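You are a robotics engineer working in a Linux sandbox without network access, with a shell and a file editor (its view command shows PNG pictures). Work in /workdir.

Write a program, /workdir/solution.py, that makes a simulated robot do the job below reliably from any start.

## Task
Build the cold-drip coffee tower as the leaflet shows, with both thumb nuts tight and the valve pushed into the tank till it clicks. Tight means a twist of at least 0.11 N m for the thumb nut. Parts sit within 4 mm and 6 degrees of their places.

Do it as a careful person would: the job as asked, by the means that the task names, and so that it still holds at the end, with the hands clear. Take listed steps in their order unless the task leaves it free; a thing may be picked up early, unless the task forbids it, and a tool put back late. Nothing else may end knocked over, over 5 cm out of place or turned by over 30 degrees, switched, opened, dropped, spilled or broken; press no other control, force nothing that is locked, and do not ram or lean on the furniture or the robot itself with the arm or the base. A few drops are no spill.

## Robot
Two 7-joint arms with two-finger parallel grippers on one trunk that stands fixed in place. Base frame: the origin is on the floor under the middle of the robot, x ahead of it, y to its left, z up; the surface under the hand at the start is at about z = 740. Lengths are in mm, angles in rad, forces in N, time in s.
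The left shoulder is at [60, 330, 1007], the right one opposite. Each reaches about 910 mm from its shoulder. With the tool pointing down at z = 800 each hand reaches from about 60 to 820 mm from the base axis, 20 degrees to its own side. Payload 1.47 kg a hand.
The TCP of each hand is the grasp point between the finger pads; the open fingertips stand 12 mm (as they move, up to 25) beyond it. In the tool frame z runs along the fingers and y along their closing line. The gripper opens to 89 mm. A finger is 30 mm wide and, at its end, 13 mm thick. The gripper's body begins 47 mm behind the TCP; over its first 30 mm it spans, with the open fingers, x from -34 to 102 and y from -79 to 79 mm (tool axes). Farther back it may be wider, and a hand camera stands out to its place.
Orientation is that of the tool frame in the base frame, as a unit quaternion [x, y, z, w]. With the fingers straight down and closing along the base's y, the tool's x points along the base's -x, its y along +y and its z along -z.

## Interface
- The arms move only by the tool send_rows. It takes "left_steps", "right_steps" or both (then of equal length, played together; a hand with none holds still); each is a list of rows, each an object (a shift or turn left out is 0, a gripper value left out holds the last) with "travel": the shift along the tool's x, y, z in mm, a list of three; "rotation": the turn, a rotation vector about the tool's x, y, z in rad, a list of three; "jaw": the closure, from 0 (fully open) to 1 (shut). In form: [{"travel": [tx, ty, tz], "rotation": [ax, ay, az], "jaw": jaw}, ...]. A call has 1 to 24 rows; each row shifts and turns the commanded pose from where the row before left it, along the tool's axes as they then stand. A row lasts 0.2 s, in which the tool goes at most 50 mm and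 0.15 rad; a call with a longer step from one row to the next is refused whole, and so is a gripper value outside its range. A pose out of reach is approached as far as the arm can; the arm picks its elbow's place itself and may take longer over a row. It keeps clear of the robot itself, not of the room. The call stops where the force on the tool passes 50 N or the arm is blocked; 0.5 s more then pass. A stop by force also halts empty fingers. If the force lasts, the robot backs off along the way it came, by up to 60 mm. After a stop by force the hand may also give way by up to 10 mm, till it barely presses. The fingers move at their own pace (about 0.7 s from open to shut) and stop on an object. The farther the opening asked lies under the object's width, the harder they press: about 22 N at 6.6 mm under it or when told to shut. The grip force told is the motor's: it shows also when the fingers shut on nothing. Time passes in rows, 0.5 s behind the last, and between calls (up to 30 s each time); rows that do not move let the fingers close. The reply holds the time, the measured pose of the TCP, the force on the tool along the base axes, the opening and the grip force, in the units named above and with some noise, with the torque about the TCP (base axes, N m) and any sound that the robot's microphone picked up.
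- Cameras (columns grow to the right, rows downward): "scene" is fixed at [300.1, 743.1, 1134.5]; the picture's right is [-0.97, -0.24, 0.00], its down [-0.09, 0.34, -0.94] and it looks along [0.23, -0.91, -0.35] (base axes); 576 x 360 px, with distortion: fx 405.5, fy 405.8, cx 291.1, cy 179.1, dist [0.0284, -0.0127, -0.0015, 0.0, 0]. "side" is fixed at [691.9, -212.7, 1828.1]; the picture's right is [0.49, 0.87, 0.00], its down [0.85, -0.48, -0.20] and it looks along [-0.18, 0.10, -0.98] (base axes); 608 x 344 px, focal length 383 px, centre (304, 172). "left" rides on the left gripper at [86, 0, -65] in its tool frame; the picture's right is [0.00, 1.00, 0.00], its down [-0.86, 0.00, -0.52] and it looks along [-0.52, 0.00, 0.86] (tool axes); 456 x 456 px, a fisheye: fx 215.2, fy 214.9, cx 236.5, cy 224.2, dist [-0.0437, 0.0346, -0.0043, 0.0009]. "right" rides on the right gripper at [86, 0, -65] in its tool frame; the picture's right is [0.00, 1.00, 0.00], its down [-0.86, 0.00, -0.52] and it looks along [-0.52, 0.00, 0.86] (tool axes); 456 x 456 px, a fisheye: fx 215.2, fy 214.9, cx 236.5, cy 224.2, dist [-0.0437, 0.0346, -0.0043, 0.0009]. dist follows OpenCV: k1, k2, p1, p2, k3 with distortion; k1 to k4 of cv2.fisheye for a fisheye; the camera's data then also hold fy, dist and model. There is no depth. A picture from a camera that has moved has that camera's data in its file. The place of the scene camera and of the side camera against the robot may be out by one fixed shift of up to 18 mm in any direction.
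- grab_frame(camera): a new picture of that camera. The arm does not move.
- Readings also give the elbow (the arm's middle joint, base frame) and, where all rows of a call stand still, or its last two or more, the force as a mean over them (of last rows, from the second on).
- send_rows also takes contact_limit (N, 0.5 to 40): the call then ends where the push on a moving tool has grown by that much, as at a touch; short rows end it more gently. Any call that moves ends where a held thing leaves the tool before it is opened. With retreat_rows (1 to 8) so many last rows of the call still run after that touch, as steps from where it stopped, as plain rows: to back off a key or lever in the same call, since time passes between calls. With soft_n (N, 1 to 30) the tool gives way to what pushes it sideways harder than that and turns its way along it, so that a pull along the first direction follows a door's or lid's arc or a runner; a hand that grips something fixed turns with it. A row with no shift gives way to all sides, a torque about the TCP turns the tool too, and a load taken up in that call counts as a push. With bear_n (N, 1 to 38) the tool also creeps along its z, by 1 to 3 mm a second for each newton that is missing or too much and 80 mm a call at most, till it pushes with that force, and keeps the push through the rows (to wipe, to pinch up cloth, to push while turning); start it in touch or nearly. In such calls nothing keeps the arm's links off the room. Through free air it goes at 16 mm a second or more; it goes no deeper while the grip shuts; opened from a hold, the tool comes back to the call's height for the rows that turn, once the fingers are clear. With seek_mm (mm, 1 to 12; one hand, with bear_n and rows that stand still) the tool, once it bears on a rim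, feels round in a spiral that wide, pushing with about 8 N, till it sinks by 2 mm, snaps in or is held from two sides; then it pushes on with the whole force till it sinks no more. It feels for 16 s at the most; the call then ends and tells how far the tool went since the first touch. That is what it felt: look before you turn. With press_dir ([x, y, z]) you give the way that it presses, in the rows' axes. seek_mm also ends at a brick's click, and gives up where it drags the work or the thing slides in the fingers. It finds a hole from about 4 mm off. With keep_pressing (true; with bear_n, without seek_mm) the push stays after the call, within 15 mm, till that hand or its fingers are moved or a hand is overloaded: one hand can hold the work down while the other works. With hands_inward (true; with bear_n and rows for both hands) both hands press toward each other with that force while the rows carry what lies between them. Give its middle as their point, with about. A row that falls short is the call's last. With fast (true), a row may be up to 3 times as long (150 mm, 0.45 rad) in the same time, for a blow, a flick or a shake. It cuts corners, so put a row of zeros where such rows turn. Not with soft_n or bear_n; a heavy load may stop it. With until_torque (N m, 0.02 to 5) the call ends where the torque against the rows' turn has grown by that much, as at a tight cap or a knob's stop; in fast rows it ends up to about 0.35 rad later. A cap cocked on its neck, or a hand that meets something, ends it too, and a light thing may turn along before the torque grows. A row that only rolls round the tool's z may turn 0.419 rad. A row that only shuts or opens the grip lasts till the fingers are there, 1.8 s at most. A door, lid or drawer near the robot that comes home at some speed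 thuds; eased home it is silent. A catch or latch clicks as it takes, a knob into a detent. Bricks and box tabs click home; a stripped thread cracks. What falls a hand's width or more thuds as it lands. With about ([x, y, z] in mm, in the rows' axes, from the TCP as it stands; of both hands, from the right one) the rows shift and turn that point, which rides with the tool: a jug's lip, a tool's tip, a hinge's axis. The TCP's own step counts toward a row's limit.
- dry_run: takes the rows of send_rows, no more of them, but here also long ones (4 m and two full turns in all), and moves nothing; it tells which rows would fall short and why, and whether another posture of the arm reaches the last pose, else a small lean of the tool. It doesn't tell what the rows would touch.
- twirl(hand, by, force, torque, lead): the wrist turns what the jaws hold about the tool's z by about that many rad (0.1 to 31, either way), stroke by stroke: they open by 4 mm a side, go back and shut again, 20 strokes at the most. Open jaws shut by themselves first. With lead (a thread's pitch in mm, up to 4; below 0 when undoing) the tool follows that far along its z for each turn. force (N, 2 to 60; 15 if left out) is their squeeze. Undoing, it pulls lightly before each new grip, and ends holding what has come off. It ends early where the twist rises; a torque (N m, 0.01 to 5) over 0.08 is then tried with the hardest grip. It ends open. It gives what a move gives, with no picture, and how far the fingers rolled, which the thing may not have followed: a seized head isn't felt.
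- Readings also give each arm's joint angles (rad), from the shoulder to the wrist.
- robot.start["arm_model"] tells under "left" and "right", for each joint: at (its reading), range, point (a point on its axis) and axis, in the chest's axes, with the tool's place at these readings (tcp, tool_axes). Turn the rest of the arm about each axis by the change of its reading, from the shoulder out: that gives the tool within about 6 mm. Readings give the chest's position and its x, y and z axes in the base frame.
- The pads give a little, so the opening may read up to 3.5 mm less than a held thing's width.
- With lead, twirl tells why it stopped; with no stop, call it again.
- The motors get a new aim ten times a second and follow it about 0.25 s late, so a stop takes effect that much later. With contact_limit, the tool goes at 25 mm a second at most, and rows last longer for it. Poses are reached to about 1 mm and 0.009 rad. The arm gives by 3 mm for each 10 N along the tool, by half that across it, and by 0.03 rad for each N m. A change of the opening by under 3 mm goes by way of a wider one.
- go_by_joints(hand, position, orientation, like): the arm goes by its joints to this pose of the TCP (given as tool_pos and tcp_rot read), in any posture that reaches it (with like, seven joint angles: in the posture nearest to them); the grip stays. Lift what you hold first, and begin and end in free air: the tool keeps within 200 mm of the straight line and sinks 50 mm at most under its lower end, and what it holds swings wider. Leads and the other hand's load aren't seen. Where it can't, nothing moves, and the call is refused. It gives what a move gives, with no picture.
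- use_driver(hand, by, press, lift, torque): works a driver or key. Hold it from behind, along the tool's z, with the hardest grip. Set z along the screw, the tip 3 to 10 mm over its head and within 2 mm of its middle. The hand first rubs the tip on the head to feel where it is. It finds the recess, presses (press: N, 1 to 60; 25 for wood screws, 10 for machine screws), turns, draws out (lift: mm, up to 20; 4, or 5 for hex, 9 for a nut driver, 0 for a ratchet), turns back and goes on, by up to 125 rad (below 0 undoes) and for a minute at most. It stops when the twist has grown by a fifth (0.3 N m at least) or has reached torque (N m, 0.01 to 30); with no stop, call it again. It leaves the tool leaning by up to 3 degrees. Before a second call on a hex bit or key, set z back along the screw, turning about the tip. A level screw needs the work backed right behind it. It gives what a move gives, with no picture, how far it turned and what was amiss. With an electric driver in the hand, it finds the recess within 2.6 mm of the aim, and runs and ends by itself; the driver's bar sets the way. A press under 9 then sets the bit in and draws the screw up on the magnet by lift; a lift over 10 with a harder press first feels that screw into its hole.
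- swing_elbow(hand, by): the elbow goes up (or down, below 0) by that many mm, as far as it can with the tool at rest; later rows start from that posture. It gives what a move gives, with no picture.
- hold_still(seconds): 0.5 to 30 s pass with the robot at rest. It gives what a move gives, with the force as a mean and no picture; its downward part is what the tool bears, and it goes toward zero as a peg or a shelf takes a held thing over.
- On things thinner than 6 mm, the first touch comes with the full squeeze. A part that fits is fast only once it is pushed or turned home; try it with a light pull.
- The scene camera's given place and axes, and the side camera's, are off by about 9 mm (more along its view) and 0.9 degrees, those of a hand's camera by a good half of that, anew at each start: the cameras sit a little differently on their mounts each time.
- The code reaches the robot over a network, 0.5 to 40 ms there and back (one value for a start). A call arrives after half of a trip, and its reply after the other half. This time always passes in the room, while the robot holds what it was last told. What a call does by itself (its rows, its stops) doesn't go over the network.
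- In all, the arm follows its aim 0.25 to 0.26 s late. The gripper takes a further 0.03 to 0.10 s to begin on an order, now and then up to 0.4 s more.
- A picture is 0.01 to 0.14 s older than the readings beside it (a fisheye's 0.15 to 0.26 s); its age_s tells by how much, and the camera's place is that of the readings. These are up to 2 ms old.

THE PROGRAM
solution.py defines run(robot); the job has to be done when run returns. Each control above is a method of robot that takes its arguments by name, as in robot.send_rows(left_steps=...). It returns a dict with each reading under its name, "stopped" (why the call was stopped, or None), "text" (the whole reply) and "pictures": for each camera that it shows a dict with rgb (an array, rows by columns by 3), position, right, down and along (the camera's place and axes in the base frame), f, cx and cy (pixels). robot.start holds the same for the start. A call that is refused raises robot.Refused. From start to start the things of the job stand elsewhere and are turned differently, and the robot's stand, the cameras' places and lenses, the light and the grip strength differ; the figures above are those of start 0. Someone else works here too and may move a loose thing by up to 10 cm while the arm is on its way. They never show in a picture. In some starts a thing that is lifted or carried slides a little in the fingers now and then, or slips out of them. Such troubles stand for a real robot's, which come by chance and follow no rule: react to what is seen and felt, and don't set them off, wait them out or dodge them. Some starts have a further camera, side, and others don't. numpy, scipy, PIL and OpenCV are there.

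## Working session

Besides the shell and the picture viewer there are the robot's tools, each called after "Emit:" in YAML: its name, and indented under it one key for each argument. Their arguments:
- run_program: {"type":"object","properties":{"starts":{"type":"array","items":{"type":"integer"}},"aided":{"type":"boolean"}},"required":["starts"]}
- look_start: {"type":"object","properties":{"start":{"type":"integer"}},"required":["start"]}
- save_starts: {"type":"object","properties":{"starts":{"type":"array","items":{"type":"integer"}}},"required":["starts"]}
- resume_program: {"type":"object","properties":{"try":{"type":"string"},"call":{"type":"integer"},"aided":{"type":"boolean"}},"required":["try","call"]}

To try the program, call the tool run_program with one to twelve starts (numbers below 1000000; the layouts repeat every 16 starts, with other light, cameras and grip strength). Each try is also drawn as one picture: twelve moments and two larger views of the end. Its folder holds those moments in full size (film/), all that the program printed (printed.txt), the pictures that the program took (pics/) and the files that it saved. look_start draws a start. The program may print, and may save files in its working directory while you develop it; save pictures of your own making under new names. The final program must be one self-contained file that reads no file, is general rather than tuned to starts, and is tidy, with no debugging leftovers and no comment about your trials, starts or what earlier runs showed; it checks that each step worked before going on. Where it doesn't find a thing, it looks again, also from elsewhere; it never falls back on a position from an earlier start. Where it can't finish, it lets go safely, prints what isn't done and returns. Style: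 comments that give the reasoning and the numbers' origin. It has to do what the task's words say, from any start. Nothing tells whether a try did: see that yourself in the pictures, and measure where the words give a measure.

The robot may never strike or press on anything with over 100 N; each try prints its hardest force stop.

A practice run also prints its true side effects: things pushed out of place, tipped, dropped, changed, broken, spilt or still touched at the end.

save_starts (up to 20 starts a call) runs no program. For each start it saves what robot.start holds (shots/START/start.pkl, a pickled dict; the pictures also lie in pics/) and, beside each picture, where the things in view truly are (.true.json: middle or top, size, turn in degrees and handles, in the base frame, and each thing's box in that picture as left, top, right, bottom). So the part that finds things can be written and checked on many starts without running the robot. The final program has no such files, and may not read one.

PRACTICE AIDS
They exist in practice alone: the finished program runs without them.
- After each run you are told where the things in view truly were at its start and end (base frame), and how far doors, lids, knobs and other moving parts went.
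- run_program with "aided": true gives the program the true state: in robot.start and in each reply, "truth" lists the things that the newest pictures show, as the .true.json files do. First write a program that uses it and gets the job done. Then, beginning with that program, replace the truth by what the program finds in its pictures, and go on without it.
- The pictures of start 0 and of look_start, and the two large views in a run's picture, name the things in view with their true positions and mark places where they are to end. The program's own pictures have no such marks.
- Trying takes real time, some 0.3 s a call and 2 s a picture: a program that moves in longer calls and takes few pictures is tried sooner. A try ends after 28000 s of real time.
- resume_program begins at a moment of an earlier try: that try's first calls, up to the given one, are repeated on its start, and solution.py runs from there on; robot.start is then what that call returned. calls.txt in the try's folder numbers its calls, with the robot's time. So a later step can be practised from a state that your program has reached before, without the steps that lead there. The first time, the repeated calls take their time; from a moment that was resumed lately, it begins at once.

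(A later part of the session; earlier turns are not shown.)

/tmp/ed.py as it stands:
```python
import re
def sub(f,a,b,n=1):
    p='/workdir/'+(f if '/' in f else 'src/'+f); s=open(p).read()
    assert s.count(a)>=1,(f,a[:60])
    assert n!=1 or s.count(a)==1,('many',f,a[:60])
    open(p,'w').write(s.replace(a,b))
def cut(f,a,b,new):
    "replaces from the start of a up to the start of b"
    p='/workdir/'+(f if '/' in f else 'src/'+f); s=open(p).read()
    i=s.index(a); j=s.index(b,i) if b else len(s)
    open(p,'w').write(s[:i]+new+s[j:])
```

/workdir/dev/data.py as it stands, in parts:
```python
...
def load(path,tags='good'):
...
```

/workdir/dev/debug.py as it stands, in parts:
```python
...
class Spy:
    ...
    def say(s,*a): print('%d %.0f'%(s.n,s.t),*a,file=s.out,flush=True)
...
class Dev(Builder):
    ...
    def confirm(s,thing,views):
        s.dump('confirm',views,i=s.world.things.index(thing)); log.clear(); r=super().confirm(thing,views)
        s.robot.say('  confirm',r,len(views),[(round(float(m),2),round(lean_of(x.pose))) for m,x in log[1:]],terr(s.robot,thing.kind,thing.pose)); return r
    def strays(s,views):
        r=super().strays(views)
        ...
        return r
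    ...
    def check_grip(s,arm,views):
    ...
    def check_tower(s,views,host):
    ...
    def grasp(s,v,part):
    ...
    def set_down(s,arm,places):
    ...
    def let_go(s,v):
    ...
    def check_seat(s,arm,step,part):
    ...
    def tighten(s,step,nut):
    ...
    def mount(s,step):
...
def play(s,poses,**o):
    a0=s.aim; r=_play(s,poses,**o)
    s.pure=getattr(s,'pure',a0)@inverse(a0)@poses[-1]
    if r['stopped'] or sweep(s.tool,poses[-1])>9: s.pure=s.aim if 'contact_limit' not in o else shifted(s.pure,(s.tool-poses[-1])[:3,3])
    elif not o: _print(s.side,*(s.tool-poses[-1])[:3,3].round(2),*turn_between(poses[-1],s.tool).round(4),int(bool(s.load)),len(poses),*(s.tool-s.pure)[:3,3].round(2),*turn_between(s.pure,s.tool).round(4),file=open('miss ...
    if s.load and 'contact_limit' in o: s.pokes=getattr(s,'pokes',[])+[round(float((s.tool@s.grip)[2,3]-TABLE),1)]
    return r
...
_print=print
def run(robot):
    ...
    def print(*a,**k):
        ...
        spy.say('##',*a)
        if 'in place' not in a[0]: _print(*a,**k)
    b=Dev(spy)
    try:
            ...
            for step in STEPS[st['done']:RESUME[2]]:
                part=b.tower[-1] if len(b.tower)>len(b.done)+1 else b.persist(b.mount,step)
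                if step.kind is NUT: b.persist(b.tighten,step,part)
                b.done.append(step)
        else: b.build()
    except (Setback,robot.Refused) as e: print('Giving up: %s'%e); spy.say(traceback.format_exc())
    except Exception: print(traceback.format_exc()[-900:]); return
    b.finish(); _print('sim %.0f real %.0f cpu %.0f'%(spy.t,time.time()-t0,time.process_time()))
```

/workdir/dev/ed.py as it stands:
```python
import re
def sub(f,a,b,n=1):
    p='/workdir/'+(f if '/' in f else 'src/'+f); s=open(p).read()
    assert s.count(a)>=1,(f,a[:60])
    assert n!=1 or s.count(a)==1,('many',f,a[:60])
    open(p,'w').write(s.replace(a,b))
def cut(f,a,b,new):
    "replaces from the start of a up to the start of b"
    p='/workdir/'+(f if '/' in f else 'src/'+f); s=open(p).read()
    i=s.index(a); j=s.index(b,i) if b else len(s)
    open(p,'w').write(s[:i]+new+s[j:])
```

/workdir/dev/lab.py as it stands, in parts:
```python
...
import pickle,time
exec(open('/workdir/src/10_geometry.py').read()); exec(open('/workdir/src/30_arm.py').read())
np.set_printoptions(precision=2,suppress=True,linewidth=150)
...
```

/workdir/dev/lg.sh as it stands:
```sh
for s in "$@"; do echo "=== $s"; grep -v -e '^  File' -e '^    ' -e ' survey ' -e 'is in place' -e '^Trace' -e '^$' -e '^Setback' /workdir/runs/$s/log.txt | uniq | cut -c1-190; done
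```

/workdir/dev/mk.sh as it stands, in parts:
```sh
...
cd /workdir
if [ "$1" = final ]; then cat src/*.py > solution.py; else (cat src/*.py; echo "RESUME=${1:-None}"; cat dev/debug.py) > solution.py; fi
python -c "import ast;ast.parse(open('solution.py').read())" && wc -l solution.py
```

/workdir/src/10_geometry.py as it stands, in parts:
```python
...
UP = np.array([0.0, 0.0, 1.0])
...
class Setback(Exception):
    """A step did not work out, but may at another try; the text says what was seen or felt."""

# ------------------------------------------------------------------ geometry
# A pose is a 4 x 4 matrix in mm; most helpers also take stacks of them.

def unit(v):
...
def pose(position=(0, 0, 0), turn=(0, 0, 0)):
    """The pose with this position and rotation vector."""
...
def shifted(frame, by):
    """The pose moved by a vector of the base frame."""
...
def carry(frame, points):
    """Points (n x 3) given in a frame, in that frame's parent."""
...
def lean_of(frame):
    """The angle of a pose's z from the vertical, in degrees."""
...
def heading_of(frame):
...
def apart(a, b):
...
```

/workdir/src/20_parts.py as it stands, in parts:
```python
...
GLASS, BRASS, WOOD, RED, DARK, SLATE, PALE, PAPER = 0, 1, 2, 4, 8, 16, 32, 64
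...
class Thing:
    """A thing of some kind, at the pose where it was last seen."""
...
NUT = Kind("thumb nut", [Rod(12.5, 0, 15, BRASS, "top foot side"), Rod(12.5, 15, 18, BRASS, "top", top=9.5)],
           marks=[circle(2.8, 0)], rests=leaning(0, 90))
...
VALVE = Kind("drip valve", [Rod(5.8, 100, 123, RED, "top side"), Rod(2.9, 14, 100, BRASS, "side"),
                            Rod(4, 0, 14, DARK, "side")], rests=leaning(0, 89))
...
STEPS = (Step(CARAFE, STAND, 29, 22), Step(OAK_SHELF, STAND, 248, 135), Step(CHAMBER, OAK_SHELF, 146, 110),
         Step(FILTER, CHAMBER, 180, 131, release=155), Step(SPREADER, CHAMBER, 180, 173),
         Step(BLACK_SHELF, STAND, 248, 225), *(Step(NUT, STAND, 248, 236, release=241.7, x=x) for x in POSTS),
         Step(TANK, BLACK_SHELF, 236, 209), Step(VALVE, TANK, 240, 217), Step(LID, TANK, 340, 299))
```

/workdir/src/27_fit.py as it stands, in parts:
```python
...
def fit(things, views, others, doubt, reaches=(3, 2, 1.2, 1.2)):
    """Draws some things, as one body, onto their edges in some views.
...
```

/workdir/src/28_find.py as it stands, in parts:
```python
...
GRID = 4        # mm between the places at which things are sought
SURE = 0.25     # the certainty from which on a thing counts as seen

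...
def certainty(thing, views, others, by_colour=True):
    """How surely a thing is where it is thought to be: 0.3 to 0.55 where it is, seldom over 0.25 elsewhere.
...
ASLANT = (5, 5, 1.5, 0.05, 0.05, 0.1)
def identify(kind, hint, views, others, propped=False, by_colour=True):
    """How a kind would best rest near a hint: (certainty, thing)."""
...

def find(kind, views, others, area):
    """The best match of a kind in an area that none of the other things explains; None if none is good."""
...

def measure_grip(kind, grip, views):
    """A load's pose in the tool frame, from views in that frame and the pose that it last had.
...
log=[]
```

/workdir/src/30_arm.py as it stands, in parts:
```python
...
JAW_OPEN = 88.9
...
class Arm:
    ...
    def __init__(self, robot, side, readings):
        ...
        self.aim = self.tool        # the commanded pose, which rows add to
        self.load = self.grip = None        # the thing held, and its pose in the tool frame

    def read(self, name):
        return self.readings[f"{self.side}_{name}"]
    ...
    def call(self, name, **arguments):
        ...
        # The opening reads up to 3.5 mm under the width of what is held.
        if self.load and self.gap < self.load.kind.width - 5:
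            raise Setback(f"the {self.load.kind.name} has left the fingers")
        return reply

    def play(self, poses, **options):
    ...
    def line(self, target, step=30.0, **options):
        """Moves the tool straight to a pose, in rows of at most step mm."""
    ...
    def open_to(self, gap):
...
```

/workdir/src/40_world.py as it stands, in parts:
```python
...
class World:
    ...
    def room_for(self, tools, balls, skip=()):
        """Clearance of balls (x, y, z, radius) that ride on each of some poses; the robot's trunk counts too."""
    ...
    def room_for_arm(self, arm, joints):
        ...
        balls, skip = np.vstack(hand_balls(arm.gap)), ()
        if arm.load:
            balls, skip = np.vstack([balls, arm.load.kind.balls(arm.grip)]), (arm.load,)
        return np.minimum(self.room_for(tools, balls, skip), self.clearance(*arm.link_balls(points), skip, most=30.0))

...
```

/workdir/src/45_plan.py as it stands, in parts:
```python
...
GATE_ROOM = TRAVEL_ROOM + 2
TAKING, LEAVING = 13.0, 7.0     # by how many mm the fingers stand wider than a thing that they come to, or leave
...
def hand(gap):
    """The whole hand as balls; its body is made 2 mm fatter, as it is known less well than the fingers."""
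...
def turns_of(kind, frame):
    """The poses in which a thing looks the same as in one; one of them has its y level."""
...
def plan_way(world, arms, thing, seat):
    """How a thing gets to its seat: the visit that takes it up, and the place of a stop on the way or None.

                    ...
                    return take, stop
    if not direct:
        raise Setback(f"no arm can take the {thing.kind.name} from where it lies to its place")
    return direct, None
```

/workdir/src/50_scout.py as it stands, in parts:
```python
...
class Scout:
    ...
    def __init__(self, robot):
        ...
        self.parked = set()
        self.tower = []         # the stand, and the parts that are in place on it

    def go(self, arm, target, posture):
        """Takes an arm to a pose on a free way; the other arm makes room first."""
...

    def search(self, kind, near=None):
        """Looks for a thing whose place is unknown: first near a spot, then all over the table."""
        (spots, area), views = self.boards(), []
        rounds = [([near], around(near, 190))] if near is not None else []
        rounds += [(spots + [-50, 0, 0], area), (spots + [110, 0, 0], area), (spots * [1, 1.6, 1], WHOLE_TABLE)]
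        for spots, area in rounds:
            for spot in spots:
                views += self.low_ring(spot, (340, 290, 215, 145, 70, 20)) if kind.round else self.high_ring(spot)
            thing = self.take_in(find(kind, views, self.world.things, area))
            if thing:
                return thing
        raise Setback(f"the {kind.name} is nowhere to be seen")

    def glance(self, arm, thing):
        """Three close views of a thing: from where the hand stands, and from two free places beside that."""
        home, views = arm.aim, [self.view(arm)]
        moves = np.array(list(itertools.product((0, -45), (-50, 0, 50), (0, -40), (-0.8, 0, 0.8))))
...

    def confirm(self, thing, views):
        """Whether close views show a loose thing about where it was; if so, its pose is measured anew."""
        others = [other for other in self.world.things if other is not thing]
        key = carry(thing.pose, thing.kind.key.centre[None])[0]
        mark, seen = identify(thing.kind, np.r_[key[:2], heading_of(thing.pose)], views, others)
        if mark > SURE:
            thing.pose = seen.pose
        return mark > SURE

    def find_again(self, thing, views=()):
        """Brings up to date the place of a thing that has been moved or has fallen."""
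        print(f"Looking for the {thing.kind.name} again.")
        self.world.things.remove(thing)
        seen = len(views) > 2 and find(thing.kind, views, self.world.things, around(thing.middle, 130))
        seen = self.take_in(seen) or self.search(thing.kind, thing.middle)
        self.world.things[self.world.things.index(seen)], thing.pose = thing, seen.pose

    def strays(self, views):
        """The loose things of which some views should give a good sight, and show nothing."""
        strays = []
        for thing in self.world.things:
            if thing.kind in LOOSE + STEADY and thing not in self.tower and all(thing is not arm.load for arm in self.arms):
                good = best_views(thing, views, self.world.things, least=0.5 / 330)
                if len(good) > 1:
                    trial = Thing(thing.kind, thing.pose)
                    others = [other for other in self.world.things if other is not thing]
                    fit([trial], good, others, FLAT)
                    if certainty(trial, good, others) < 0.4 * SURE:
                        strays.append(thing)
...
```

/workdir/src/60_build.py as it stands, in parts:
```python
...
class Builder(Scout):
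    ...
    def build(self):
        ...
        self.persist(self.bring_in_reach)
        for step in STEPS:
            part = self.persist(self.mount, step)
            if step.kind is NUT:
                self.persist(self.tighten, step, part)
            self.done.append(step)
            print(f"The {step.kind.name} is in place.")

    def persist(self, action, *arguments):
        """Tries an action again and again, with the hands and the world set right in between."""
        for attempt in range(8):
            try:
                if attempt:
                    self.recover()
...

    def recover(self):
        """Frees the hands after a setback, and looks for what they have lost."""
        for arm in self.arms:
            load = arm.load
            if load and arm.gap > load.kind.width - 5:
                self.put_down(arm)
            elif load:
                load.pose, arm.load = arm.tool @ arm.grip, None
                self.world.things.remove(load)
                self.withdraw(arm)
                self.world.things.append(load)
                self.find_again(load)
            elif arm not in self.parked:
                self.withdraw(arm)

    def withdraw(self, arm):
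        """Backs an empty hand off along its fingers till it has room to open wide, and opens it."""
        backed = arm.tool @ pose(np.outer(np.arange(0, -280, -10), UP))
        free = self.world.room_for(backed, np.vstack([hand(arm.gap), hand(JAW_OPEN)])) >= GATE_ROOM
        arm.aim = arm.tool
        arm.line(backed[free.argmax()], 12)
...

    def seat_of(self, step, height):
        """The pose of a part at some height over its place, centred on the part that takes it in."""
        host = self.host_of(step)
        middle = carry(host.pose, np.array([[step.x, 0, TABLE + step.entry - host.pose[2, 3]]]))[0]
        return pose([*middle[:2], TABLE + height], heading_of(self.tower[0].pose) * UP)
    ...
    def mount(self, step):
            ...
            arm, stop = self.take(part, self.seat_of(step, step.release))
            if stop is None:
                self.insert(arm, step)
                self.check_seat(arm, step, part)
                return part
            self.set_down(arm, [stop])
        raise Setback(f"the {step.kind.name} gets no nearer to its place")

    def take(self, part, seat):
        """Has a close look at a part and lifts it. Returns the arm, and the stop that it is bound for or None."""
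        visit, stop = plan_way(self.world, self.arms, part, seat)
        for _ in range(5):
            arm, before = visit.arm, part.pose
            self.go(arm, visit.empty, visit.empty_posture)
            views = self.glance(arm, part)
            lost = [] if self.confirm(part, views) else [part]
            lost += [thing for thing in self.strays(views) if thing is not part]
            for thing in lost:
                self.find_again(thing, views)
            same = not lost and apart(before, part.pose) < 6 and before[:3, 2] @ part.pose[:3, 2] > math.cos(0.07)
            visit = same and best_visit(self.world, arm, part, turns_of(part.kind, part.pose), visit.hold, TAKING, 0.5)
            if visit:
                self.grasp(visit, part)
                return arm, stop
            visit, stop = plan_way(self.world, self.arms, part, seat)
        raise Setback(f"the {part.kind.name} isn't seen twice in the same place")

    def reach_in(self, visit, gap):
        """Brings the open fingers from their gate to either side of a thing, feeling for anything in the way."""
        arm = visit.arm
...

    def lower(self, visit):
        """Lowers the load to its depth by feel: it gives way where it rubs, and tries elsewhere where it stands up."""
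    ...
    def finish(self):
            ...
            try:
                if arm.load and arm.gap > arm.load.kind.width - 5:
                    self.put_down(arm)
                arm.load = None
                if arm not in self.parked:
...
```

```bash
cd /workdir && cat > /tmp/e1.py <<'EOF'
exec(open('/workdir/dev/ed.py').read())
sub('28_find.py','SURE = 0.25     # the certainty from which on a thing counts as seen','''SURE = 0.25     # the certainty from which on a thing counts as seen, where nothing matches it better
CLEAR = 0.32    # the certainty that clutter doesn't reach, so that there is no need to look further''')
cut('28_find.py','def find(kind','def measure_grip','''def recognise(kind, hints, views, others, by_colour=True, mirages=()):
    """The best match of a kind near any of some hints: (certainty, thing). Mirages are matches known to be false."""
    def real(result):
        return not any(false.kind is kind and np.linalg.norm(false.middle - result[1].middle) < 10 for false in mirages)

    results = [identify(kind, hint, views, others, by_colour=by_colour) for hint in hints]
    if results and max(mark for mark, _ in results) < CLEAR:
        # A propped pose has more freedom to match by chance, and so counts for less.
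        for i in np.argsort([-mark for mark, _ in results], kind="stable")[:2]:
            mark, thing = identify(kind, hints[i], views, others, propped=True)
            results.append((0.85 * mark, thing))
    return max(filter(real, results), key=lambda result: result[0], default=(0.0, None))


def find(kind, views, others, area, least=SURE, mirages=()):
    """The best match of a kind in an area that none of the other things explains; None if none is good."""
    hints = (round_hints if kind.round else square_hints)(kind, views, others, area)[:8]
    mark, thing = recognise(kind, hints, views, others, mirages=mirages)
    return thing if mark > least else None


''')
cut('50_scout.py','    def search(self','    def glance','''    def search(self, kind, near=None):
        """Looks for a thing whose place is unknown: first near a spot, then all over the table."""
        (spots, area), views = self.boards(), []
        rounds = [([near], around(near, 190), CLEAR)] if near is not None else []
        rounds += [(spots + [-50, 0, 0], area, CLEAR), (spots + [110, 0, 0], area, SURE),
                   (spots * [1, 1.6, 1], WHOLE_TABLE, SURE)]
        for spots, area, least in rounds:
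            for spot in spots:
                views += self.low_ring(spot, (340, 290, 215, 145, 70, 20)) if kind.round else self.high_ring(spot)
            thing = self.take_in(find(kind, views, self.world.things, area, least, self.mirages))
            if thing:
                return thing
        self.mirages.clear()
        raise Setback(f"the {kind.name} is nowhere to be seen")

''')
cut('50_scout.py','    def confirm(self','    def strays','''    def confirm(self, thing, views):
        """Whether close views show a loose thing about where it was; if so, its pose is measured anew."""
        others = [other for other in self.world.things if other is not thing]
        key = carry(thing.pose, thing.kind.key.centre[None])[0]
        # From close by, a pale thing's faces look as plain as the table.
        by_colour = thing.kind.key.colour != PALE
        mark, seen = recognise(thing.kind, [np.r_[key[:2], heading_of(thing.pose)]], views, others, by_colour)
        if mark < CLEAR:
            # It may be caught somewhere off the table, where it was last seen.
            trial = Thing(thing.kind, thing.pose)
            fit([trial], views, others, ASLANT)
            mark, seen = max((mark, seen), (0.9 * certainty(trial, views, others, by_colour), trial), key=lambda r: r[0])
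        if mark > SURE:
            thing.pose = seen.pose
        else:
            self.mirages.append(Thing(thing.kind, thing.pose))
        return mark > SURE

    def find_again(self, thing, views=()):
        """Brings up to date the place of a thing that has been moved or has fallen."""
        print(f"Looking for the {thing.kind.name} again.")
        self.world.things.remove(thing)
        seen = len(views) > 2 and find(thing.kind, views, self.world.things, around(thing.middle, 130), CLEAR, self.mirages)
        seen = self.take_in(seen) or self.search(thing.kind, thing.middle)
        self.world.things[self.world.things.index(seen)], thing.pose = thing, seen.pose

''')
sub('50_scout.py','''        self.tower = []         # the stand, and the parts that are in place on it
''','''        self.tower = []         # the stand, and the parts that are in place on it
        self.mirages = []       # things that seemed to be somewhere, and at a close look were not
''')
sub('50_scout.py','if certainty(trial, good, others) < 0.4 * SURE:','if certainty(trial, good, others, thing.kind.key.colour != PALE) < 0.4 * SURE:')
sub('10_geometry.py','''

# ------------------------------------------------------------------ geometry''','''

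class Slip(Setback):
    """A load has left the fingers."""


# ------------------------------------------------------------------ geometry''')
sub('30_arm.py','''        if self.load and self.gap < self.load.kind.width - 5:
            raise Setback(f"the {self.load.kind.name} has left the fingers")''','''        if self.load and self.gap < self.load.kind.width - 5:
            self.fallen, self.load, self.aim = self.load, None, self.tool
            self.fallen.pose = self.tool @ self.grip
            raise Slip(f"the {self.fallen.kind.name} has left the fingers")''')
sub('30_arm.py','''        self.load = self.grip = None        # the thing held, and its pose in the tool frame
''','''        self.load = self.grip = None        # the thing held, and its pose in the tool frame
        self.fallen = None                  # a load that was lost and has not been looked for yet
''')
cut('60_build.py','        for step in STEPS:\n            part = self.persist','    def persist','''        for step in STEPS:
            self.persist(self.carry_out, step)
            self.done.append(step)
            print(f"The {step.kind.name} is in place.")

    def carry_out(self, step):
        if len(self.tower) - 1 == len(self.done):
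            self.mount(step)
        if step.kind is NUT:
            self.tighten(step, self.tower[-1])

''')
cut('60_build.py','    def recover(self','    def seat_of','''    def recover(self):
        """Frees the hands after a setback, and looks for what they have lost."""
        for arm in self.arms:
            if arm.load:
                self.put_down(arm)
            elif arm not in self.parked:
                self.withdraw(arm)
            if arm.fallen:
                fallen, arm.fallen = arm.fallen, None
                self.find_again(fallen)

    def withdraw(self, arm):
        """Backs an empty hand off along its fingers till it has room to open wide, and opens it."""
        backed = arm.tool @ pose(np.outer(np.arange(0, -280, -10), UP))
        free = self.world.room_for(backed, np.vstack([hand(arm.gap), hand(JAW_OPEN)]), (arm.fallen,)) >= GATE_ROOM
        arm.aim = arm.tool
        arm.line(backed[free.argmax()], 12)
        arm.open_to(JAW_OPEN)

''')
cut('60_build.py','            if stop is None:\n                self.insert','    def reach_in','''            if stop is None:
                self.insert(arm, step)
                return self.check_seat(arm, step, part)
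            self.set_down(arm, [stop])
        raise Setback(f"the {step.kind.name} gets no nearer to its place")

    def take(self, part, seat):
        """Has a close look at a part and lifts it. Returns the arm, and the stop that it is bound for or None."""
        for _ in range(4):
            visit, stop = plan_way(self.world, self.arms, part, seat)
            if not visit:
                self.find_again(part)
                raise Setback(f"no arm could take the {part.kind.name} from where it seemed to lie to its place")
            arm, before = visit.arm, part.pose
            self.go(arm, visit.empty, visit.empty_posture)
            views = self.glance(arm, part)
            lost = [] if self.confirm(part, views) else [part]
            lost += [thing for thing in self.strays(views) if thing is not part]
            for thing in lost:
                self.find_again(thing, views)
            same = not lost and apart(before, part.pose) < 6 and before[:3, 2] @ part.pose[:3, 2] > math.cos(0.07)
            visit = same and best_visit(self.world, arm, part, turns_of(part.kind, part.pose), visit.hold, TAKING, 0.5)
            if visit:
                self.grasp(visit, part)
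                return arm, stop
        raise Setback(f"the {part.kind.name} isn't seen twice in the same place")

''')
sub('45_plan.py','''    if not direct:
        raise Setback(f"no arm can take the {thing.kind.name} from where it lies to its place")
''','')
sub('45_plan.py','the visit that takes it up, and the place of a stop on the way or None.','the visit that takes it up, and the place of a stop on the way; None for none.')
cut('60_build.py','        host = self.host_of(step)\n        self.bring_over','    def lower(','''        host, part = self.host_of(step), arm.load
        self.bring_over(arm, [self.seat_of(step, step.release)])
        try:
            views = self.glance(arm, host)
            self.check_grip(arm, views)
            if not self.check_tower(views, host):
                self.put_down(arm)
                self.find_tower_again()
                raise Setback("the tower was not where it had been")
            visit = self.bring_over(arm, [self.seat_of(step, step.release)])
            arm.line(shifted(visit.tool, (step.entry - step.release + 5) * UP), 6)
            reply = self.lower(visit)
            if step.kind is VALVE:
                self.click(visit, reply)
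            self.let_go(visit)
        except Slip as slip:
            print(f"Setback: {slip}; it may have fallen into its place.")
            self.withdraw(arm)
            part.pose, arm.fallen = self.seat_of(step, step.release), None

''')
cut('60_build.py','                if arm.load and arm.gap > arm.load.kind.width - 5:\n                    self.put_down(arm)\n                arm.load = None','                if arm not in self.parked','''                if arm.load:
                    self.put_down(arm)
''')
# dev
sub('dev/debug.py',"""                part=b.tower[-1] if len(b.tower)>len(b.done)+1 else b.persist(b.mount,step)
                if step.kind is NUT: b.persist(b.tighten,step,part)
""","                b.persist(b.carry_out,step)\n")
sub('dev/debug.py',"""        if 'in place' not in a[0]: _print(*a,**k)
""","""        if 'in place' not in a[0]: _print(*a,**k); spy.bad+=1
        else: spy.bad=0
        if spy.bad>7: raise KeyError('dev guard')
""")
sub('dev/debug.py',"s.t=0;","s.t=0; s.bad=0;")
sub('dev/debug.py',"    except Exception: print(traceback.format_exc()[-900:]); return","    except Exception: _print(traceback.format_exc()[-700:]); spy.say(traceback.format_exc()); return")
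cut('dev/debug.py',"    s.pure=getattr","    if s.load and 'contact_limit' in o","")
sub('dev/debug.py',"a0=s.aim; ","")
sub('dev/debug.py',"[(round(float(m),2),round(lean_of(x.pose))) for m,x in log[1:]]","[(round(float(m),2),round(lean_of(x.pose))) for m,x in log if m]")
EOF
python /tmp/e1.py; bash dev/mk.sh; free -m
```

```text
2053 solution.py
               total        used        free      shared  buff/cache   available
Mem:            3987         359        3444          13         409        3627
Swap:              0           0           0
```

Emit:
run_program:
  starts: [16,19,23,25,26,18]
  aided: true

```text
start 16: the program ran to its end; ended at 1739 s after 794 calls; force stops 0; side effects: none; picture: runs/021_start16/film.png
truly, at the start (base frame, mm): drip stand middle [528.0, -130.0, 864.0], turned -90.0 degrees; small carafe middle [456.0, -346.0, 785.0], turned 100.0 degrees; oak shelf middle [537.0, 128.0, 765.0], turned -94.0 degrees; grounds chamber middle [672.0, -462.0, 783.0], turned 26.0 degrees; filter disc middle [604.0, -542.0, 759.0], turned -161.0 degrees; drip spreader middle [481.0, -555.0, 748.0], turned -45.0 degrees; black shelf middle [632.0, 121.0, 765.0], turned -94.0 degrees; water tank middle [647.0, -181.0, 788.0], turned 44.0 degrees; tank lid middle [384.0, 279.0, 753.0], turned 72.0 degrees; thumb nut middle [599.0, 260.0, 752.0], turned 171.0 degrees; thumb nut middle [491.0, 249.0, 757.0], turned -106.0 degrees; drip valve middle [585.0, -445.0, 809.0], turned -90.0 degrees; glassware board middle [525.0, -385.0, 762.0], turned -90.0 degrees; shelf board middle [522.0, 129.0, 750.0], turned -94.0 degrees
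truly, at the end (base frame, mm): drip stand middle [527.0, -129.0, 864.0], turned -90.0 degrees; small carafe middle [527.0, -129.0, 799.0], turned 99.0 degrees; oak shelf middle [527.0, -129.0, 880.0], turned -90.0 degrees; grounds chamber middle [527.0, -129.0, 885.0], turned 41.0 degrees; filter disc middle [527.0, -129.0, 890.0], turned -146.0 degrees; drip spreader middle [527.0, -128.0, 921.0], turned 30.0 degrees; black shelf middle [527.0, -130.0, 970.0], turned -90.0 degrees; water tank middle [647.0, -181.0, 788.0], turned 44.0 degrees; tank lid middle [384.0, 279.0, 753.0], turned 72.0 degrees; thumb nut middle [527.0, -63.0, 985.0], turned 107.0 degrees; thumb nut middle [532.0, -176.0, 989.0], turned 164.0 degrees; drip valve middle [585.0, -445.0, 809.0], turned -90.0 degrees; shelf board middle [522.0, 129.0, 750.0], turned -94.0 degrees; scrap tray middle [585.0, 460.0, 755.0], turned -90.0 degrees
Looking for the thumb nut again.
Setback: no arm could take the thumb nut from where it seemed to lie to its place.
Looking for the thumb nut again.
Setback: no arm could take the thumb nut from where it seemed to lie to its place.
Looking for the thumb nut again.
Setback: no arm could take the thumb nut from where it seemed to lie to its place.
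Looking for the thumb nut again.
Setback: no arm could take the thumb nut from where it seemed to lie to its place.
Looking for the thumb nut again.
Setback: the thumb nut is nowhere to be seen.
 in search
    raise Setback(f"the {kind.name} is nowhere to be seen")
<run_path>.Setback: the thumb nut is nowhere to be seen

During handling of the above exception, another exception occurred:

Traceback (most recent call last):
  File "solution.py", line 2050, in run
    else: b.build()
          ~~~~~~~^^
  File "solution.py", line 1617, in build
    self.persist(self.carry_out, step)
    ~~~~~~~~~~~~^^^^^^^^^^^^^^^^^^^^^^
  File "solution.py", line 1635, in persist
    print(f"Setback: {setback}.")
    ~~~~~^^^^^^^^^^^^^^^^^^^^^^^^
  File "solution.py", line 2038, in print
    if spy.bad>7: raise KeyError('dev guard')
                  ^^^^^^^^^^^^^^^^^^^^^^^^^^^
KeyError: 'dev guard'

start 19: the program ran to its end; ended at 3010 s after 1658 calls; force stops 0; side effects: none; picture: runs/021_start19/film.png
truly, at the start (base frame, mm): drip stand middle [438.0, -105.0, 864.0], turned 59.0 degrees; small carafe middle [295.0, -305.0, 782.0], turned 127.0 degrees; oak shelf middle [494.0, 166.0, 765.0], turned -89.0 degrees; grounds chamber middle [602.0, -64.0, 775.0], turned -36.0 degrees; filter disc middle [427.0, -460.0, 767.0], turned 39.0 degrees; drip spreader middle [550.0, -511.0, 754.0], turned 25.0 degrees; black shelf middle [589.0, 167.0, 765.0], turned -89.0 degrees; water tank middle [548.0, -279.0, 796.0], turned 142.0 degrees; tank lid middle [315.0, 94.0, 755.0], turned 161.0 degrees; thumb nut middle [509.0, 303.0, 753.0], turned -169.0 degrees; thumb nut middle [399.0, 251.0, 757.0], turned -142.0 degrees; drip valve middle [535.0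, -445.0, 809.0], turned -90.0 degrees; scrap tray middle [535.0, 460.0, 755.0], turned -90.0 degrees; shelf board middle [479.0, 166.0, 750.0], turned -89.0 degrees; glassware board middle [475.0, -385.0, 762.0], turned -90.0 degrees; fresh cartridge middle [540.0, 668.0, 825.0], turned -90.0 degrees
truly, at the end (base frame, mm): drip stand middle [435.0, -104.0, 864.0], turned 57.0 degrees; small carafe middle [435.0, -105.0, 799.0], turned -174.0 degrees; oak shelf middle [435.0, -104.0, 880.0], turned -123.0 degrees; grounds chamber middle [436.0, -104.0, 885.0], turned -18.0 degrees; filter disc middle [436.0, -103.0, 890.0], turned 30.0 degrees; drip spreader middle [437.0, -104.0, 921.0], turned 144.0 degrees; black shelf middle [436.0, -104.0, 970.0], turned -123.0 degrees; water tank middle [548.0, -279.0, 796.0], turned 142.0 degrees; tank lid middle [315.0, 94.0, 755.0], turned 161.0 degrees; thumb nut middle [399.0, -159.0, 991.0], turned 131.0 degrees; thumb nut middle [471.0, -49.0, 985.0], turned -87.0 degrees; drip valve middle [535.0, -445.0, 809.0], turned -90.0 degrees; shelf board middle [479.0, 166.0, 750.0], turned -89.0 degrees; scrap tray middle [535.0, 460.0, 755.0], turned -90.0 degrees; fresh cartridge middle [540.0, 668.0, 825.0], turned -90.0 degrees; glassware board middle [475.0, -385.0, 762.0], turned -90.0 degrees
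Looking for the grounds chamber again.
Setback: the thumb nut sits 4 mm and 2 degrees off its place.
Looking for the thumb nut again.
Setback: the thumb nut is nowhere to be seen.
Setback: the thumb nut is nowhere to be seen.
Setback: the thumb nut is nowhere to be seen.
Setback: the thumb nut is nowhere to be seen.
Setback: the thumb nut is nowhere to be seen.
Setback: the thumb nut is nowhere to be seen.
 in search
    raise Setback(f"the {kind.name} is nowhere to be seen")
<run_path>.Setback: the thumb nut is nowhere to be seen

During handling of the above exception, another exception occurred:

Traceback (most recent call last):
  File "solution.py", line 2050, in run
    else: b.build()
          ~~~~~~~^^
  File "solution.py", line 1617, in build
    self.persist(self.carry_out, step)
    ~~~~~~~~~~~~^^^^^^^^^^^^^^^^^^^^^^
  File "solution.py", line 1635, in persist
    print(f"Setback: {setback}.")
    ~~~~~^^^^^^^^^^^^^^^^^^^^^^^^
  File "solution.py", line 2038, in print
    if spy.bad>7: raise KeyError('dev guard')
                  ^^^^^^^^^^^^^^^^^^^^^^^^^^^
KeyError: 'dev guard'

start 23: the program ran to its end; ended at 2169 s after 1085 calls; force stops 0; side effects: none; picture: runs/021_start23/film.png
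truly, at the start (base frame, mm): drip stand middle [701.0, -114.0, 864.0], turned 172.0 degrees; small carafe middle [556.0, -254.0, 785.0], turned 89.0 degrees; oak shelf middle [693.0, 177.0, 765.0], turned -90.0 degrees; grounds chamber middle [746.0, -488.0, 775.0], turned 45.0 degrees; filter disc middle [661.0, -341.0, 767.0], turned 116.0 degrees; drip spreader middle [578.0, -507.0, 748.0], turned 148.0 degrees; black shelf middle [788.0, 177.0, 765.0], turned -90.0 degrees; water tank middle [610.0, -427.0, 796.0], turned 164.0 degrees; tank lid middle [582.0, 192.0, 756.0], turned 149.0 degrees; thumb nut middle [709.0, 349.0, 749.0], turned 45.0 degrees; thumb nut middle [503.0, 203.0, 749.0], turned -164.0 degrees; drip valve middle [735.0, -395.0, 809.0], turned -90.0 degrees; shelf board middle [678.0, 177.0, 750.0], turned -90.0 degrees
truly, at the end (base frame, mm): drip stand middle [603.0, -121.0, 864.0], turned -173.0 degrees; small carafe middle [602.0, -121.0, 799.0], turned 134.0 degrees; oak shelf middle [602.0, -121.0, 880.0], turned 7.0 degrees; grounds chamber middle [601.0, -122.0, 885.0], turned 44.0 degrees; filter disc middle [601.0, -123.0, 890.0], turned -174.0 degrees; drip spreader middle [600.0, -122.0, 921.0], turned -93.0 degrees; black shelf middle [603.0, -122.0, 970.0], turned -173.0 degrees; water tank middle [799.0, -469.0, 774.0], turned -12.0 degrees; tank lid middle [582.0, 192.0, 756.0], turned 149.0 degrees; thumb nut middle [668.0, -113.0, 985.0], turned -33.0 degrees; thumb nut middle [537.0, -129.0, 985.0], turned 148.0 degrees; drip valve middle [814.0, -484.0, 772.0], turned -99.0 degrees; shelf board middle [678.0, 177.0, 750.0], turned -90.0 degrees; scrap tray middle [735.0, 510.0, 755.0], turned -90.0 degrees
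Setback: the stand is still too far off.
Setback: the stand is still too far off.
Looking for the carafe again.
Looking for the water tank again.
Looking for the water tank again.
Looking for the drip valve again.
Looking for the drip valve again.
Setback: the drip valve can't be put in its place as it is held.
Setback: the valve gave no click.
Looking for the drip valve again.
Looking for the drip valve again.
ion.py", line 1506, in search
    thing = self.take_in(find(kind, views, self.world.things, area, least, self.mirages))
                         ~~~~^^^^^^^^^^^^^^^^^^^^^^^^^^^^^^^^^^^^^^^^^^^^^^^^^^^^^^^^^^^
  File "solution.py", line 799, in find
    hints = (round_hints if kind.round else square_hints)(kind, views, others, area)[:8]
            ~~~~~~~~~~~~~~~~~~~~~~~~~~~~~~~~~~~~~~~~~~~~~^^^^^^^^^^^^^^^^^^^^^^^^^^^
  File "solution.py", line 695, in round_hints
    spots += zip(share[peaks], points[peaks, :2])
                               ~~~~~~^^^^^^^^^^^
IndexError: boolean index did not match indexed array along axis 0; size of axis is 95 but size of corresponding boolean axis is 4

start 25: the program ran to its end; ended at 626 s after 381 calls; force stops 0; side effects: tower spreader is still touched; picture: runs/021_start25/film.png
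truly, at the start (base frame, mm): drip stand middle [508.0, -64.0, 864.0], turned 8.0 degrees; small carafe middle [432.0, -316.0, 785.0], turned 27.0 degrees; oak shelf middle [590.0, 145.0, 765.0], turned -90.0 degrees; grounds chamber middle [664.0, -241.0, 775.0], turned 175.0 degrees; filter disc middle [449.0, -564.0, 759.0], turned 125.0 degrees; drip spreader middle [538.0, -448.0, 756.0], turned 24.0 degrees; black shelf middle [685.0, 145.0, 765.0], turned -90.0 degrees; water tank middle [569.0, -181.0, 788.0], turned 97.0 degrees; tank lid middle [488.0, 304.0, 749.0], turned 22.0 degrees; thumb nut middle [428.0, 160.0, 757.0], turned 85.0 degrees; thumb nut middle [485.0, 184.0, 757.0], turned 39.0 degrees; drip valve middle [635.0, -445.0, 809.0], turned -90.0 degrees; shelf board middle [575.0, 145.0, 750.0], turned -90.0 degrees; glassware board middle [575.0, -385.0, 762.0], turned -90.0 degrees
truly, at the end (base frame, mm): drip stand middle [508.0, -64.0, 864.0], turned 8.0 degrees; small carafe middle [507.0, -63.0, 799.0], turned 57.0 degrees; oak shelf middle [507.0, -64.0, 880.0], turned -172.0 degrees; grounds chamber middle [506.0, -64.0, 885.0], turned -126.0 degrees; filter disc middle [506.0, -64.0, 890.0], turned -172.0 degrees; drip spreader middle [489.0, 74.0, 782.0], turned 75.0 degrees; black shelf middle [685.0, 145.0, 765.0], turned -90.0 degrees; water tank middle [569.0, -181.0, 788.0], turned 97.0 degrees; tank lid middle [488.0, 304.0, 749.0], turned 22.0 degrees; thumb nut middle [428.0, 160.0, 757.0], turned 85.0 degrees; thumb nut middle [485.0, 184.0, 757.0], turned 39.0 degrees; drip valve middle [635.0, -445.0, 809.0], turned -90.0 degrees; shelf board middle [575.0, 145.0, 750.0], turned -90.0 degrees; scrap tray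 middle [635.0, 460.0, 755.0], turned -90.0 degrees; tower leaflet middle [859.0, -149.0, 873.0], turned -88.0 degrees
Setback: the drip spreader stops 7 mm above its place.
Setback: the drip spreader can't be put in its place as it is held.
Setback: the drip spreader can't be put in its place as it is held.
Setback: the drip spreader can't be put in its place as it is held.
Setback: the drip spreader can't be put in its place as it is held.
Setback: the drip spreader can't be put in its place as it is held.
Setback: the drip spreader can't be put in its place as it is held.
Setback: the drip spreader can't be put in its place as it is held.
.name} can't be put in its place as it is held")
<run_path>.Setback: the drip spreader can't be put in its place as it is held

During handling of the above exception, another exception occurred:

Traceback (most recent call last):
  File "solution.py", line 2050, in run
    else: b.build()
          ~~~~~~~^^
  File "solution.py", line 1617, in build
    self.persist(self.carry_out, step)
    ~~~~~~~~~~~~^^^^^^^^^^^^^^^^^^^^^^
  File "solution.py", line 1635, in persist
    print(f"Setback: {setback}.")
    ~~~~~^^^^^^^^^^^^^^^^^^^^^^^^
  File "solution.py", line 2038, in print
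    if spy.bad>7: raise KeyError('dev guard')
                  ^^^^^^^^^^^^^^^^^^^^^^^^^^^
KeyError: 'dev guard'

start 26: the program ran to its end; ended at 2476 s after 1437 calls; force stops 0; side effects: tower tank is still touched; picture: runs/021_start26/film.png
truly, at the start (base frame, mm): drip stand middle [468.0, -52.0, 864.0], turned 86.0 degrees; small carafe middle [514.0, -331.0, 785.0], turned 174.0 degrees; oak shelf middle [540.0, 195.0, 765.0], turned -90.0 degrees; grounds chamber middle [562.0, -485.0, 764.0], turned 28.0 degrees; filter disc middle [587.0, -299.0, 767.0], turned 99.0 degrees; drip spreader middle [684.0, -479.0, 748.0], turned 49.0 degrees; black shelf middle [635.0, 195.0, 765.0], turned -90.0 degrees; water tank middle [619.0, -205.0, 796.0], turned -28.0 degrees; tank lid middle [445.0, 176.0, 756.0], turned 69.0 degrees; thumb nut middle [450.0, 323.0, 754.0], turned -173.0 degrees; thumb nut middle [353.0, 134.0, 753.0], turned 69.0 degrees; drip valve middle [594.0, -363.0, 809.0], turned -87.0 degrees; glassware board middle [530.0, -306.0, 762.0], turned -87.0 degrees; shelf board middle [525.0, 195.0, 750.0], turned -90.0 degrees
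truly, at the end (base frame, mm): drip stand middle [468.0, -52.0, 864.0], turned 87.0 degrees; small carafe middle [468.0, -50.0, 799.0], turned 175.0 degrees; oak shelf middle [469.0, -52.0, 880.0], turned -93.0 degrees; grounds chamber middle [469.0, -53.0, 885.0], turned 166.0 degrees; filter disc middle [469.0, -53.0, 890.0], turned 103.0 degrees; drip spreader middle [469.0, -54.0, 921.0], turned 18.0 degrees; black shelf middle [469.0, -51.0, 970.0], turned -94.0 degrees; water tank middle [584.0, -275.0, 779.0], turned -178.0 degrees; tank lid middle [445.0, 176.0, 756.0], turned 69.0 degrees; thumb nut middle [465.0, -118.0, 985.0], turned 173.0 degrees; thumb nut middle [472.0, 14.0, 985.0], turned 80.0 degrees; drip valve middle [584.0, -254.0, 781.0], turned 178.0 degrees; glassware board middle [530.0, -306.0, 762.0], turned -87.0 degrees; tower leaflet middle [819.0, -69.0, 873.0], turned -89.0 degrees; shelf board middle [525.0, 195.0, 750.0], turned -90.0 degrees
Setback: the drip spreader stops 6 mm above its place.
Setback: the water tank stops 4 mm above its place.
Setback: the valve gave no click.
Looking for the drip valve again.
Setback: the valve gave no click.
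Setback: the drip valve stops 16 mm above its place.
Setback: the fingers met something on their way in.
Setback: the fingers met something on their way in.
Setback: the fingers met something on their way in.
Setback: the fingers met something on their way in.
n
    raise Setback("the fingers met something on their way in")
<run_path>.Setback: the fingers met something on their way in

During handling of the above exception, another exception occurred:

Traceback (most recent call last):
  File "solution.py", line 2050, in run
    else: b.build()
          ~~~~~~~^^
  File "solution.py", line 1617, in build
    self.persist(self.carry_out, step)
    ~~~~~~~~~~~~^^^^^^^^^^^^^^^^^^^^^^
  File "solution.py", line 1635, in persist
    print(f"Setback: {setback}.")
    ~~~~~^^^^^^^^^^^^^^^^^^^^^^^^
  File "solution.py", line 2038, in print
    if spy.bad>7: raise KeyError('dev guard')
                  ^^^^^^^^^^^^^^^^^^^^^^^^^^^
KeyError: 'dev guard'

start 18: the program ran to its end; ended at 492 s after 222 calls; force stops 0; side effects: none; picture: runs/021_start18/film.png
truly, at the start (base frame, mm): drip stand middle [557.0, -139.0, 864.0], turned 95.0 degrees; small carafe middle [428.0, -342.0, 785.0], turned -18.0 degrees; oak shelf middle [488.0, 149.0, 765.0], turned -90.0 degrees; grounds chamber middle [525.0, -304.0, 783.0], turned -106.0 degrees; filter disc middle [313.0, -532.0, 759.0], turned -172.0 degrees; drip spreader middle [420.0, -559.0, 748.0], turned 118.0 degrees; black shelf middle [583.0, 150.0, 765.0], turned -90.0 degrees; water tank middle [589.0, -440.0, 796.0], turned 162.0 degrees; tank lid middle [361.0, 144.0, 756.0], turned 69.0 degrees; thumb nut middle [350.0, 241.0, 757.0], turned -179.0 degrees; thumb nut middle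 [480.0, 308.0, 749.0], turned 56.0 degrees; drip valve middle [531.0, -439.0, 809.0], turned -92.0 degrees; shelf board middle [473.0, 149.0, 750.0], turned -90.0 degrees; glassware board middle [473.0, -378.0, 762.0], turned -92.0 degrees; tower leaflet middle [758.0, -64.0, 873.0], turned -88.0 degrees; scrap tray middle [535.0, 460.0, 755.0], turned -90.0 degrees
truly, at the end (base frame, mm): drip stand middle [557.0, -139.0, 864.0], turned 95.0 degrees; small carafe middle [556.0, -138.0, 799.0], turned 12.0 degrees; oak shelf middle [535.0, 114.0, 772.0], turned -89.0 degrees; grounds chamber middle [525.0, -304.0, 783.0], turned -106.0 degrees; filter disc middle [313.0, -532.0, 759.0], turned -172.0 degrees; drip spreader middle [420.0, -559.0, 748.0], turned 118.0 degrees; black shelf middle [583.0, 150.0, 765.0], turned -90.0 degrees; water tank middle [589.0, -440.0, 796.0], turned 162.0 degrees; tank lid middle [361.0, 144.0, 756.0], turned 69.0 degrees; thumb nut middle [350.0, 241.0, 757.0], turned -179.0 degrees; thumb nut middle [480.0, 308.0, 749.0], turned 56.0 degrees; drip valve middle [531.0, -439.0, 809.0], turned -92.0 degrees; shelf board middle [473.0, 149.0, 750.0], turned -90.0 degrees; scrap tray middle [535.0, 460.0, 755.0], turned -90.0 degrees; tower leaflet middle [758.0, -64.0, 873.0], turned -88.0 degrees; glassware board middle [473.0, -378.0, 762.0], turned -92.0 degrees
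Setback: the oak shelf has left the fingers.
Looking for the oak shelf again.
Looking for the oak shelf again.
Setback: no arm could take the oak shelf from where it seemed to lie to its place.
Looking for the oak shelf again.
Setback: no arm could take the oak shelf from where it seemed to lie to its place.
Looking for the oak shelf again.
Setback: no arm could take the oak shelf from where it seemed to lie to its place.
e it seemed to lie to its place")
<run_path>.Setback: no arm could take the oak shelf from where it seemed to lie to its place

During handling of the above exception, another exception occurred:

Traceback (most recent call last):
  File "solution.py", line 2050, in run
    else: b.build()
          ~~~~~~~^^
  File "solution.py", line 1617, in build
    self.persist(self.carry_out, step)
    ~~~~~~~~~~~~^^^^^^^^^^^^^^^^^^^^^^
  File "solution.py", line 1635, in persist
    print(f"Setback: {setback}.")
    ~~~~~^^^^^^^^^^^^^^^^^^^^^^^^
  File "solution.py", line 2038, in print
    if spy.bad>7: raise KeyError('dev guard')
                  ^^^^^^^^^^^^^^^^^^^^^^^^^^^
KeyError: 'dev guard'
```

```bash
cd /workdir; bash dev/lg.sh 021_start16 | grep -v astray | sed -n '/== drip spreader/,$p' | head -48 | cut -c1-170; echo; bash dev/lg.sh 021_start19 | grep -v astray | sed -n '/== thumb/,$p' | head -32| cut -c1-170
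```

```text
242 459 == drip spreader
251 475   confirm True 3 [(0.33, 0), (0.3, 180)] err [-0.6 -0.6  0.5] tilt 0/0
251 475   grasp right slant -0 roll 0 hold [-0.   0.  25.2] cost -10.8 [-0.2  0.3 -0.4  2.3  0.2  0.6 -0.4]
256 483   held gap 40.4
266 502   grip change [0. 0. 0.] [0. 0. 0.] c 0.04 err [-0.3 -0.1 -0.8] tilt 0/0 | prior err [-0.3 -0.1 -0.8] tilt 0/0
266 502   tower True 3 c 0.42 0.43 err [-0.7 -0.7  0. ] tilt 0/0 yaw 0.5 | host err [-0.1 -0.3  0.8] tilt 1/0
269 507   let go: off plan [-0.2 -0.7  3. ] pokes [176.0]
280 523   tower True 3 c 0.46 0.43 err [-0.7 -0.6  0. ] tilt 0/0 yaw 0.5 | host err [-0.2 -0.2  0.7] tilt 1/0
280 523   seat [0.41 0.29] err [-0.5 -0.1  0.5] tilt 0/0 z 173.0 cpu 114
280 523 == black shelf
290 547   confirm True 3 [(0.36, 0)] err [0.5 0.2 0.5] tilt 0/0 yaw -0.5
290 547   grasp left slant -0 roll 0 hold [ 8.   0.  15.7] cost -10.3 [-0.   0.6  0.4  1.7 -0.3  0.9 -2. ]
295 556   held gap 57.9
304 569   grip change [0. 0. 0.] [0. 0. 0.] c 0.40 err [ 0.1  0.8 -0.1] tilt 0/1 yaw -0.5 | prior err [ 0.1  0.8 -0.1] tilt 0/1 yaw -0.5
304 569   tower True 3 c 0.32 0.32 err [-0.1 -0.3  0. ] tilt 0/0 yaw 0.4 | host err [-0.1 -0.3  0. ] tilt 0/0 yaw 0.4
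307 576   let go: off plan [-0.5 -0.4 -0.2] pokes [224.8]
318 589   tower True 3 c 0.21 0.21 err [-0.1 -0.1  0. ] tilt 0/0 yaw 0.6 | host err [-0.1 -0.1  0. ] tilt 0/0 yaw 0.6
318 589   seat [0.4  0.14] err [ 0.7 -0.1  1. ] tilt 0/0 yaw 0.5 z 225.5 cpu 125
318 589 == thumb nut
327 607   confirm True 3 [(0.31, 0), (0.29, 89), (0.4, 4), (0.38, 5), (0.29, 112), (0.37, 179), (0.37, 180)] err [ 1.  -0.3  1.5] tilt 4/0
336 623   confirm True 3 [(0.29, 0), (0.3, 4), (0.31, 3), (0.36, 38), (0.36, 179), (0.41, 178)] err [ 0.  -0.4 -2.2] tilt 178/0
336 623 ## Looking for the thumb nut again.
355 680   found again thumb nut [491. 249. 757.] err [-0.   0.2  0. ] tilt 0/0
355 680 ## Setback: no arm could take the thumb nut from where it seemed to lie to its place.
357 682 == thumb nut
367 712   confirm True 3 [(0.29, 0), (0.34, 91)] err [1.5 0.4 0.7] tilt 91/90
376 749   confirm True 3 [(0.16, 0), (0.48, 90)] err [0.5 1.3 0.5] tilt 90/90
376 749   grasp left slant -45 roll 0 hold [-17.6   0.   23.1] cost -8.8 [-0.5  0.6  0.2  1.8  0.6  1.1 -2.4]
381 756   held gap 23.9
391 773   grip change [-2.5  0.   3.5] [-0.   0.2  0. ] c 0.62 err [3.5 1.1 0.2] tilt 32/32 | prior err [-0.4 -0.3  1.4] tilt 32/32
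391 773   tower True 3 c 0.44 0.44 err [-0.1 -0.7  0. ] tilt 0/0 yaw 0.4 | host err [-0.1 -0.7  0. ] tilt 0/0 yaw 0.4
410 794   let go: off plan [2.8 1.3 0.3] pokes [248.4, 248.3, 248.2, 246.9, 242.1]
421 806   tower True 3 c 0.44 0.44 err [-0.3 -0.4  0. ] tilt 0/0 yaw 0.7 | host err [-0.3 -0.4  0. ] tilt 0/0 yaw 0.7
421 806   seat [0.36 0.17] err [-0.3 -0.6  0.2] tilt 2/0 z 242.2 cpu 254
421 806 == tighten
425 874     twirl fingers rolled: 14.992
427 934     twirl fingers rolled: 14.992
429 972     twirl fingers rolled: 7.941
429 972     twirl stopped: the twist at the wrist rose to the torque asked for
439 983   tower False 3 c 0.14 0.14 err [0.4 0.1 0. ] tilt 0/0 yaw 0.2 | host err [0.4 0.1 0. ] tilt 0/0 yaw 0.2
439 983   nut err [ 0.5 -0.7  1.1] tilt 0/0 z 237.1
439 983 == thumb nut
448 1007   confirm True 3 [(0.19, 0), (0.3, 26), (0.35, 33), (0.3, 155), (0.32, 174), (0.39, 170)] err [-1.9  1.  -6.6] tilt 170/0
448 1007 ## Looking for the thumb nut again.
467 1066   found again thumb nut [491. 249. 757.] err [0.2 0.2 0. ] tilt 0/0
467 1066 ## Setback: no arm could take the thumb nut from where it seemed to lie to its place.
469 1068 == thumb nut
478 1090   confirm True 3 [(0.18, 0), (0.28, 26), (0.28, 18), (0.3, 28), (0.31, 160), (0.4, 178)] err [ 0.2  0.5 -3.1] tilt 178/0

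342 631 == thumb nut
351 649   confirm True 3 [(0.36, 0)] err [ 0.3 -0.6 -0. ] tilt 0/0
351 649   grasp left slant -0 roll 0 hold [-0.   0.  26.4] cost -10.6 [ 0.3 -0.1 -0.2  2.7 -0.   0.6 -2.5]
356 657   held gap 25.0
366 674   grip change [0. 0. 0.] [0. 0. 0.] c 0.34 err [ 0.7 -0.2 -0.1] tilt 0/0 | prior err [ 0.7 -0.2 -0.1] tilt 0/0
366 674   tower True 3 c 0.35 0.35 err [-0.2 -0.4 -0. ] tilt 0/0 yaw -0.3 | host err [-0.2 -0.4 -0. ] tilt 0/0 yaw -0.3
369 679   let go: off plan [0.2 0.4 0.2] pokes [241.9]
380 692   tower True 3 c 0.33 0.33 err [-0.6 -1.2 -0. ] tilt 0/0 yaw -0.3 | host err [-0.6 -1.2 -0. ] tilt 0/0 yaw -0.3
380 692   seat [0.42 0.42] err [-0.1 -1.2  0.1] tilt 0/0 z 242.1 cpu 153
380 692 == tighten
384 758     twirl fingers rolled: 14.992
386 810     twirl fingers rolled: 14.992
388 855     twirl fingers rolled: 7.679
388 855     twirl stopped: the twist at the wrist rose to the torque asked for
398 866   tower True 3 c 0.32 0.32 err [-0.6 -1.7 -0. ] tilt 0/0 yaw -0.3 | host err [-0.6 -1.7 -0. ] tilt 0/0 yaw -0.3
398 866   nut err [-0.1 -0.6  0.2] tilt 0/0 z 236.2
398 866 == thumb nut
407 882   confirm True 3 [(0.23, 0), (0.35, 90)] err [-0.2 -0.1 -0.7] tilt 90/90
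416 923   confirm True 3 [(0.18, 0), (0.51, 91)] err [-0.3 -0.  -0.7] tilt 91/90
416 923   grasp left slant -45 roll 0 hold [-17.6   0.   23.1] cost -7.5 [-0.2  0.2 -0.2  2.4  0.9  1.1 -2.5]
421 930   held gap 24.6
431 948   grip change [-3.5 -0.   1.3] [-0.  -4.5  0. ] c 0.64 err [ 2.9 -0.4  0.3] tilt 31/32 | prior err [-0.7 -0.3 -0.5] tilt 32/32
431 948   tower True 3 c 0.37 0.37 err [ 0.5 -0.1 -0. ] tilt 0/0 yaw -0.1 | host err [ 0.5 -0.1 -0. ] tilt 0/0 yaw -0.1
490 1005   let go: off plan [-2.1 -0.6  0.5] pokes [248.9, 248.9, 248.7, 248.5, 248.5, 248.6, 247.6, 248.5, 248.5, 250.0, 247.0, 248.2, 247.9, 247.9, 242.1]
501 1017   tower True 3 c 0.43 0.43 err [ 0.7 -0.4 -0. ] tilt 0/0 yaw 0.1 | host err [ 0.7 -0.4 -0. ] tilt 0/0 yaw 0.1
501 1017   seat [0.31 0.09] err [ 3.9 -2.3 -0.6] tilt 2/0 z 241.4 cpu 195
501 1017 ## Setback: the thumb nut sits 4 mm and 2 degrees off its place.
503 1020 == thumb nut
513 1040   confirm False 3 [] err [ 3.9 -2.3 -0.6] tilt 2/0
513 1040   stray water tank err [-0.4  0.   0.5] tilt 0/0
513 1040 ## Looking for the thumb nut again.
534 1092     adopt
```

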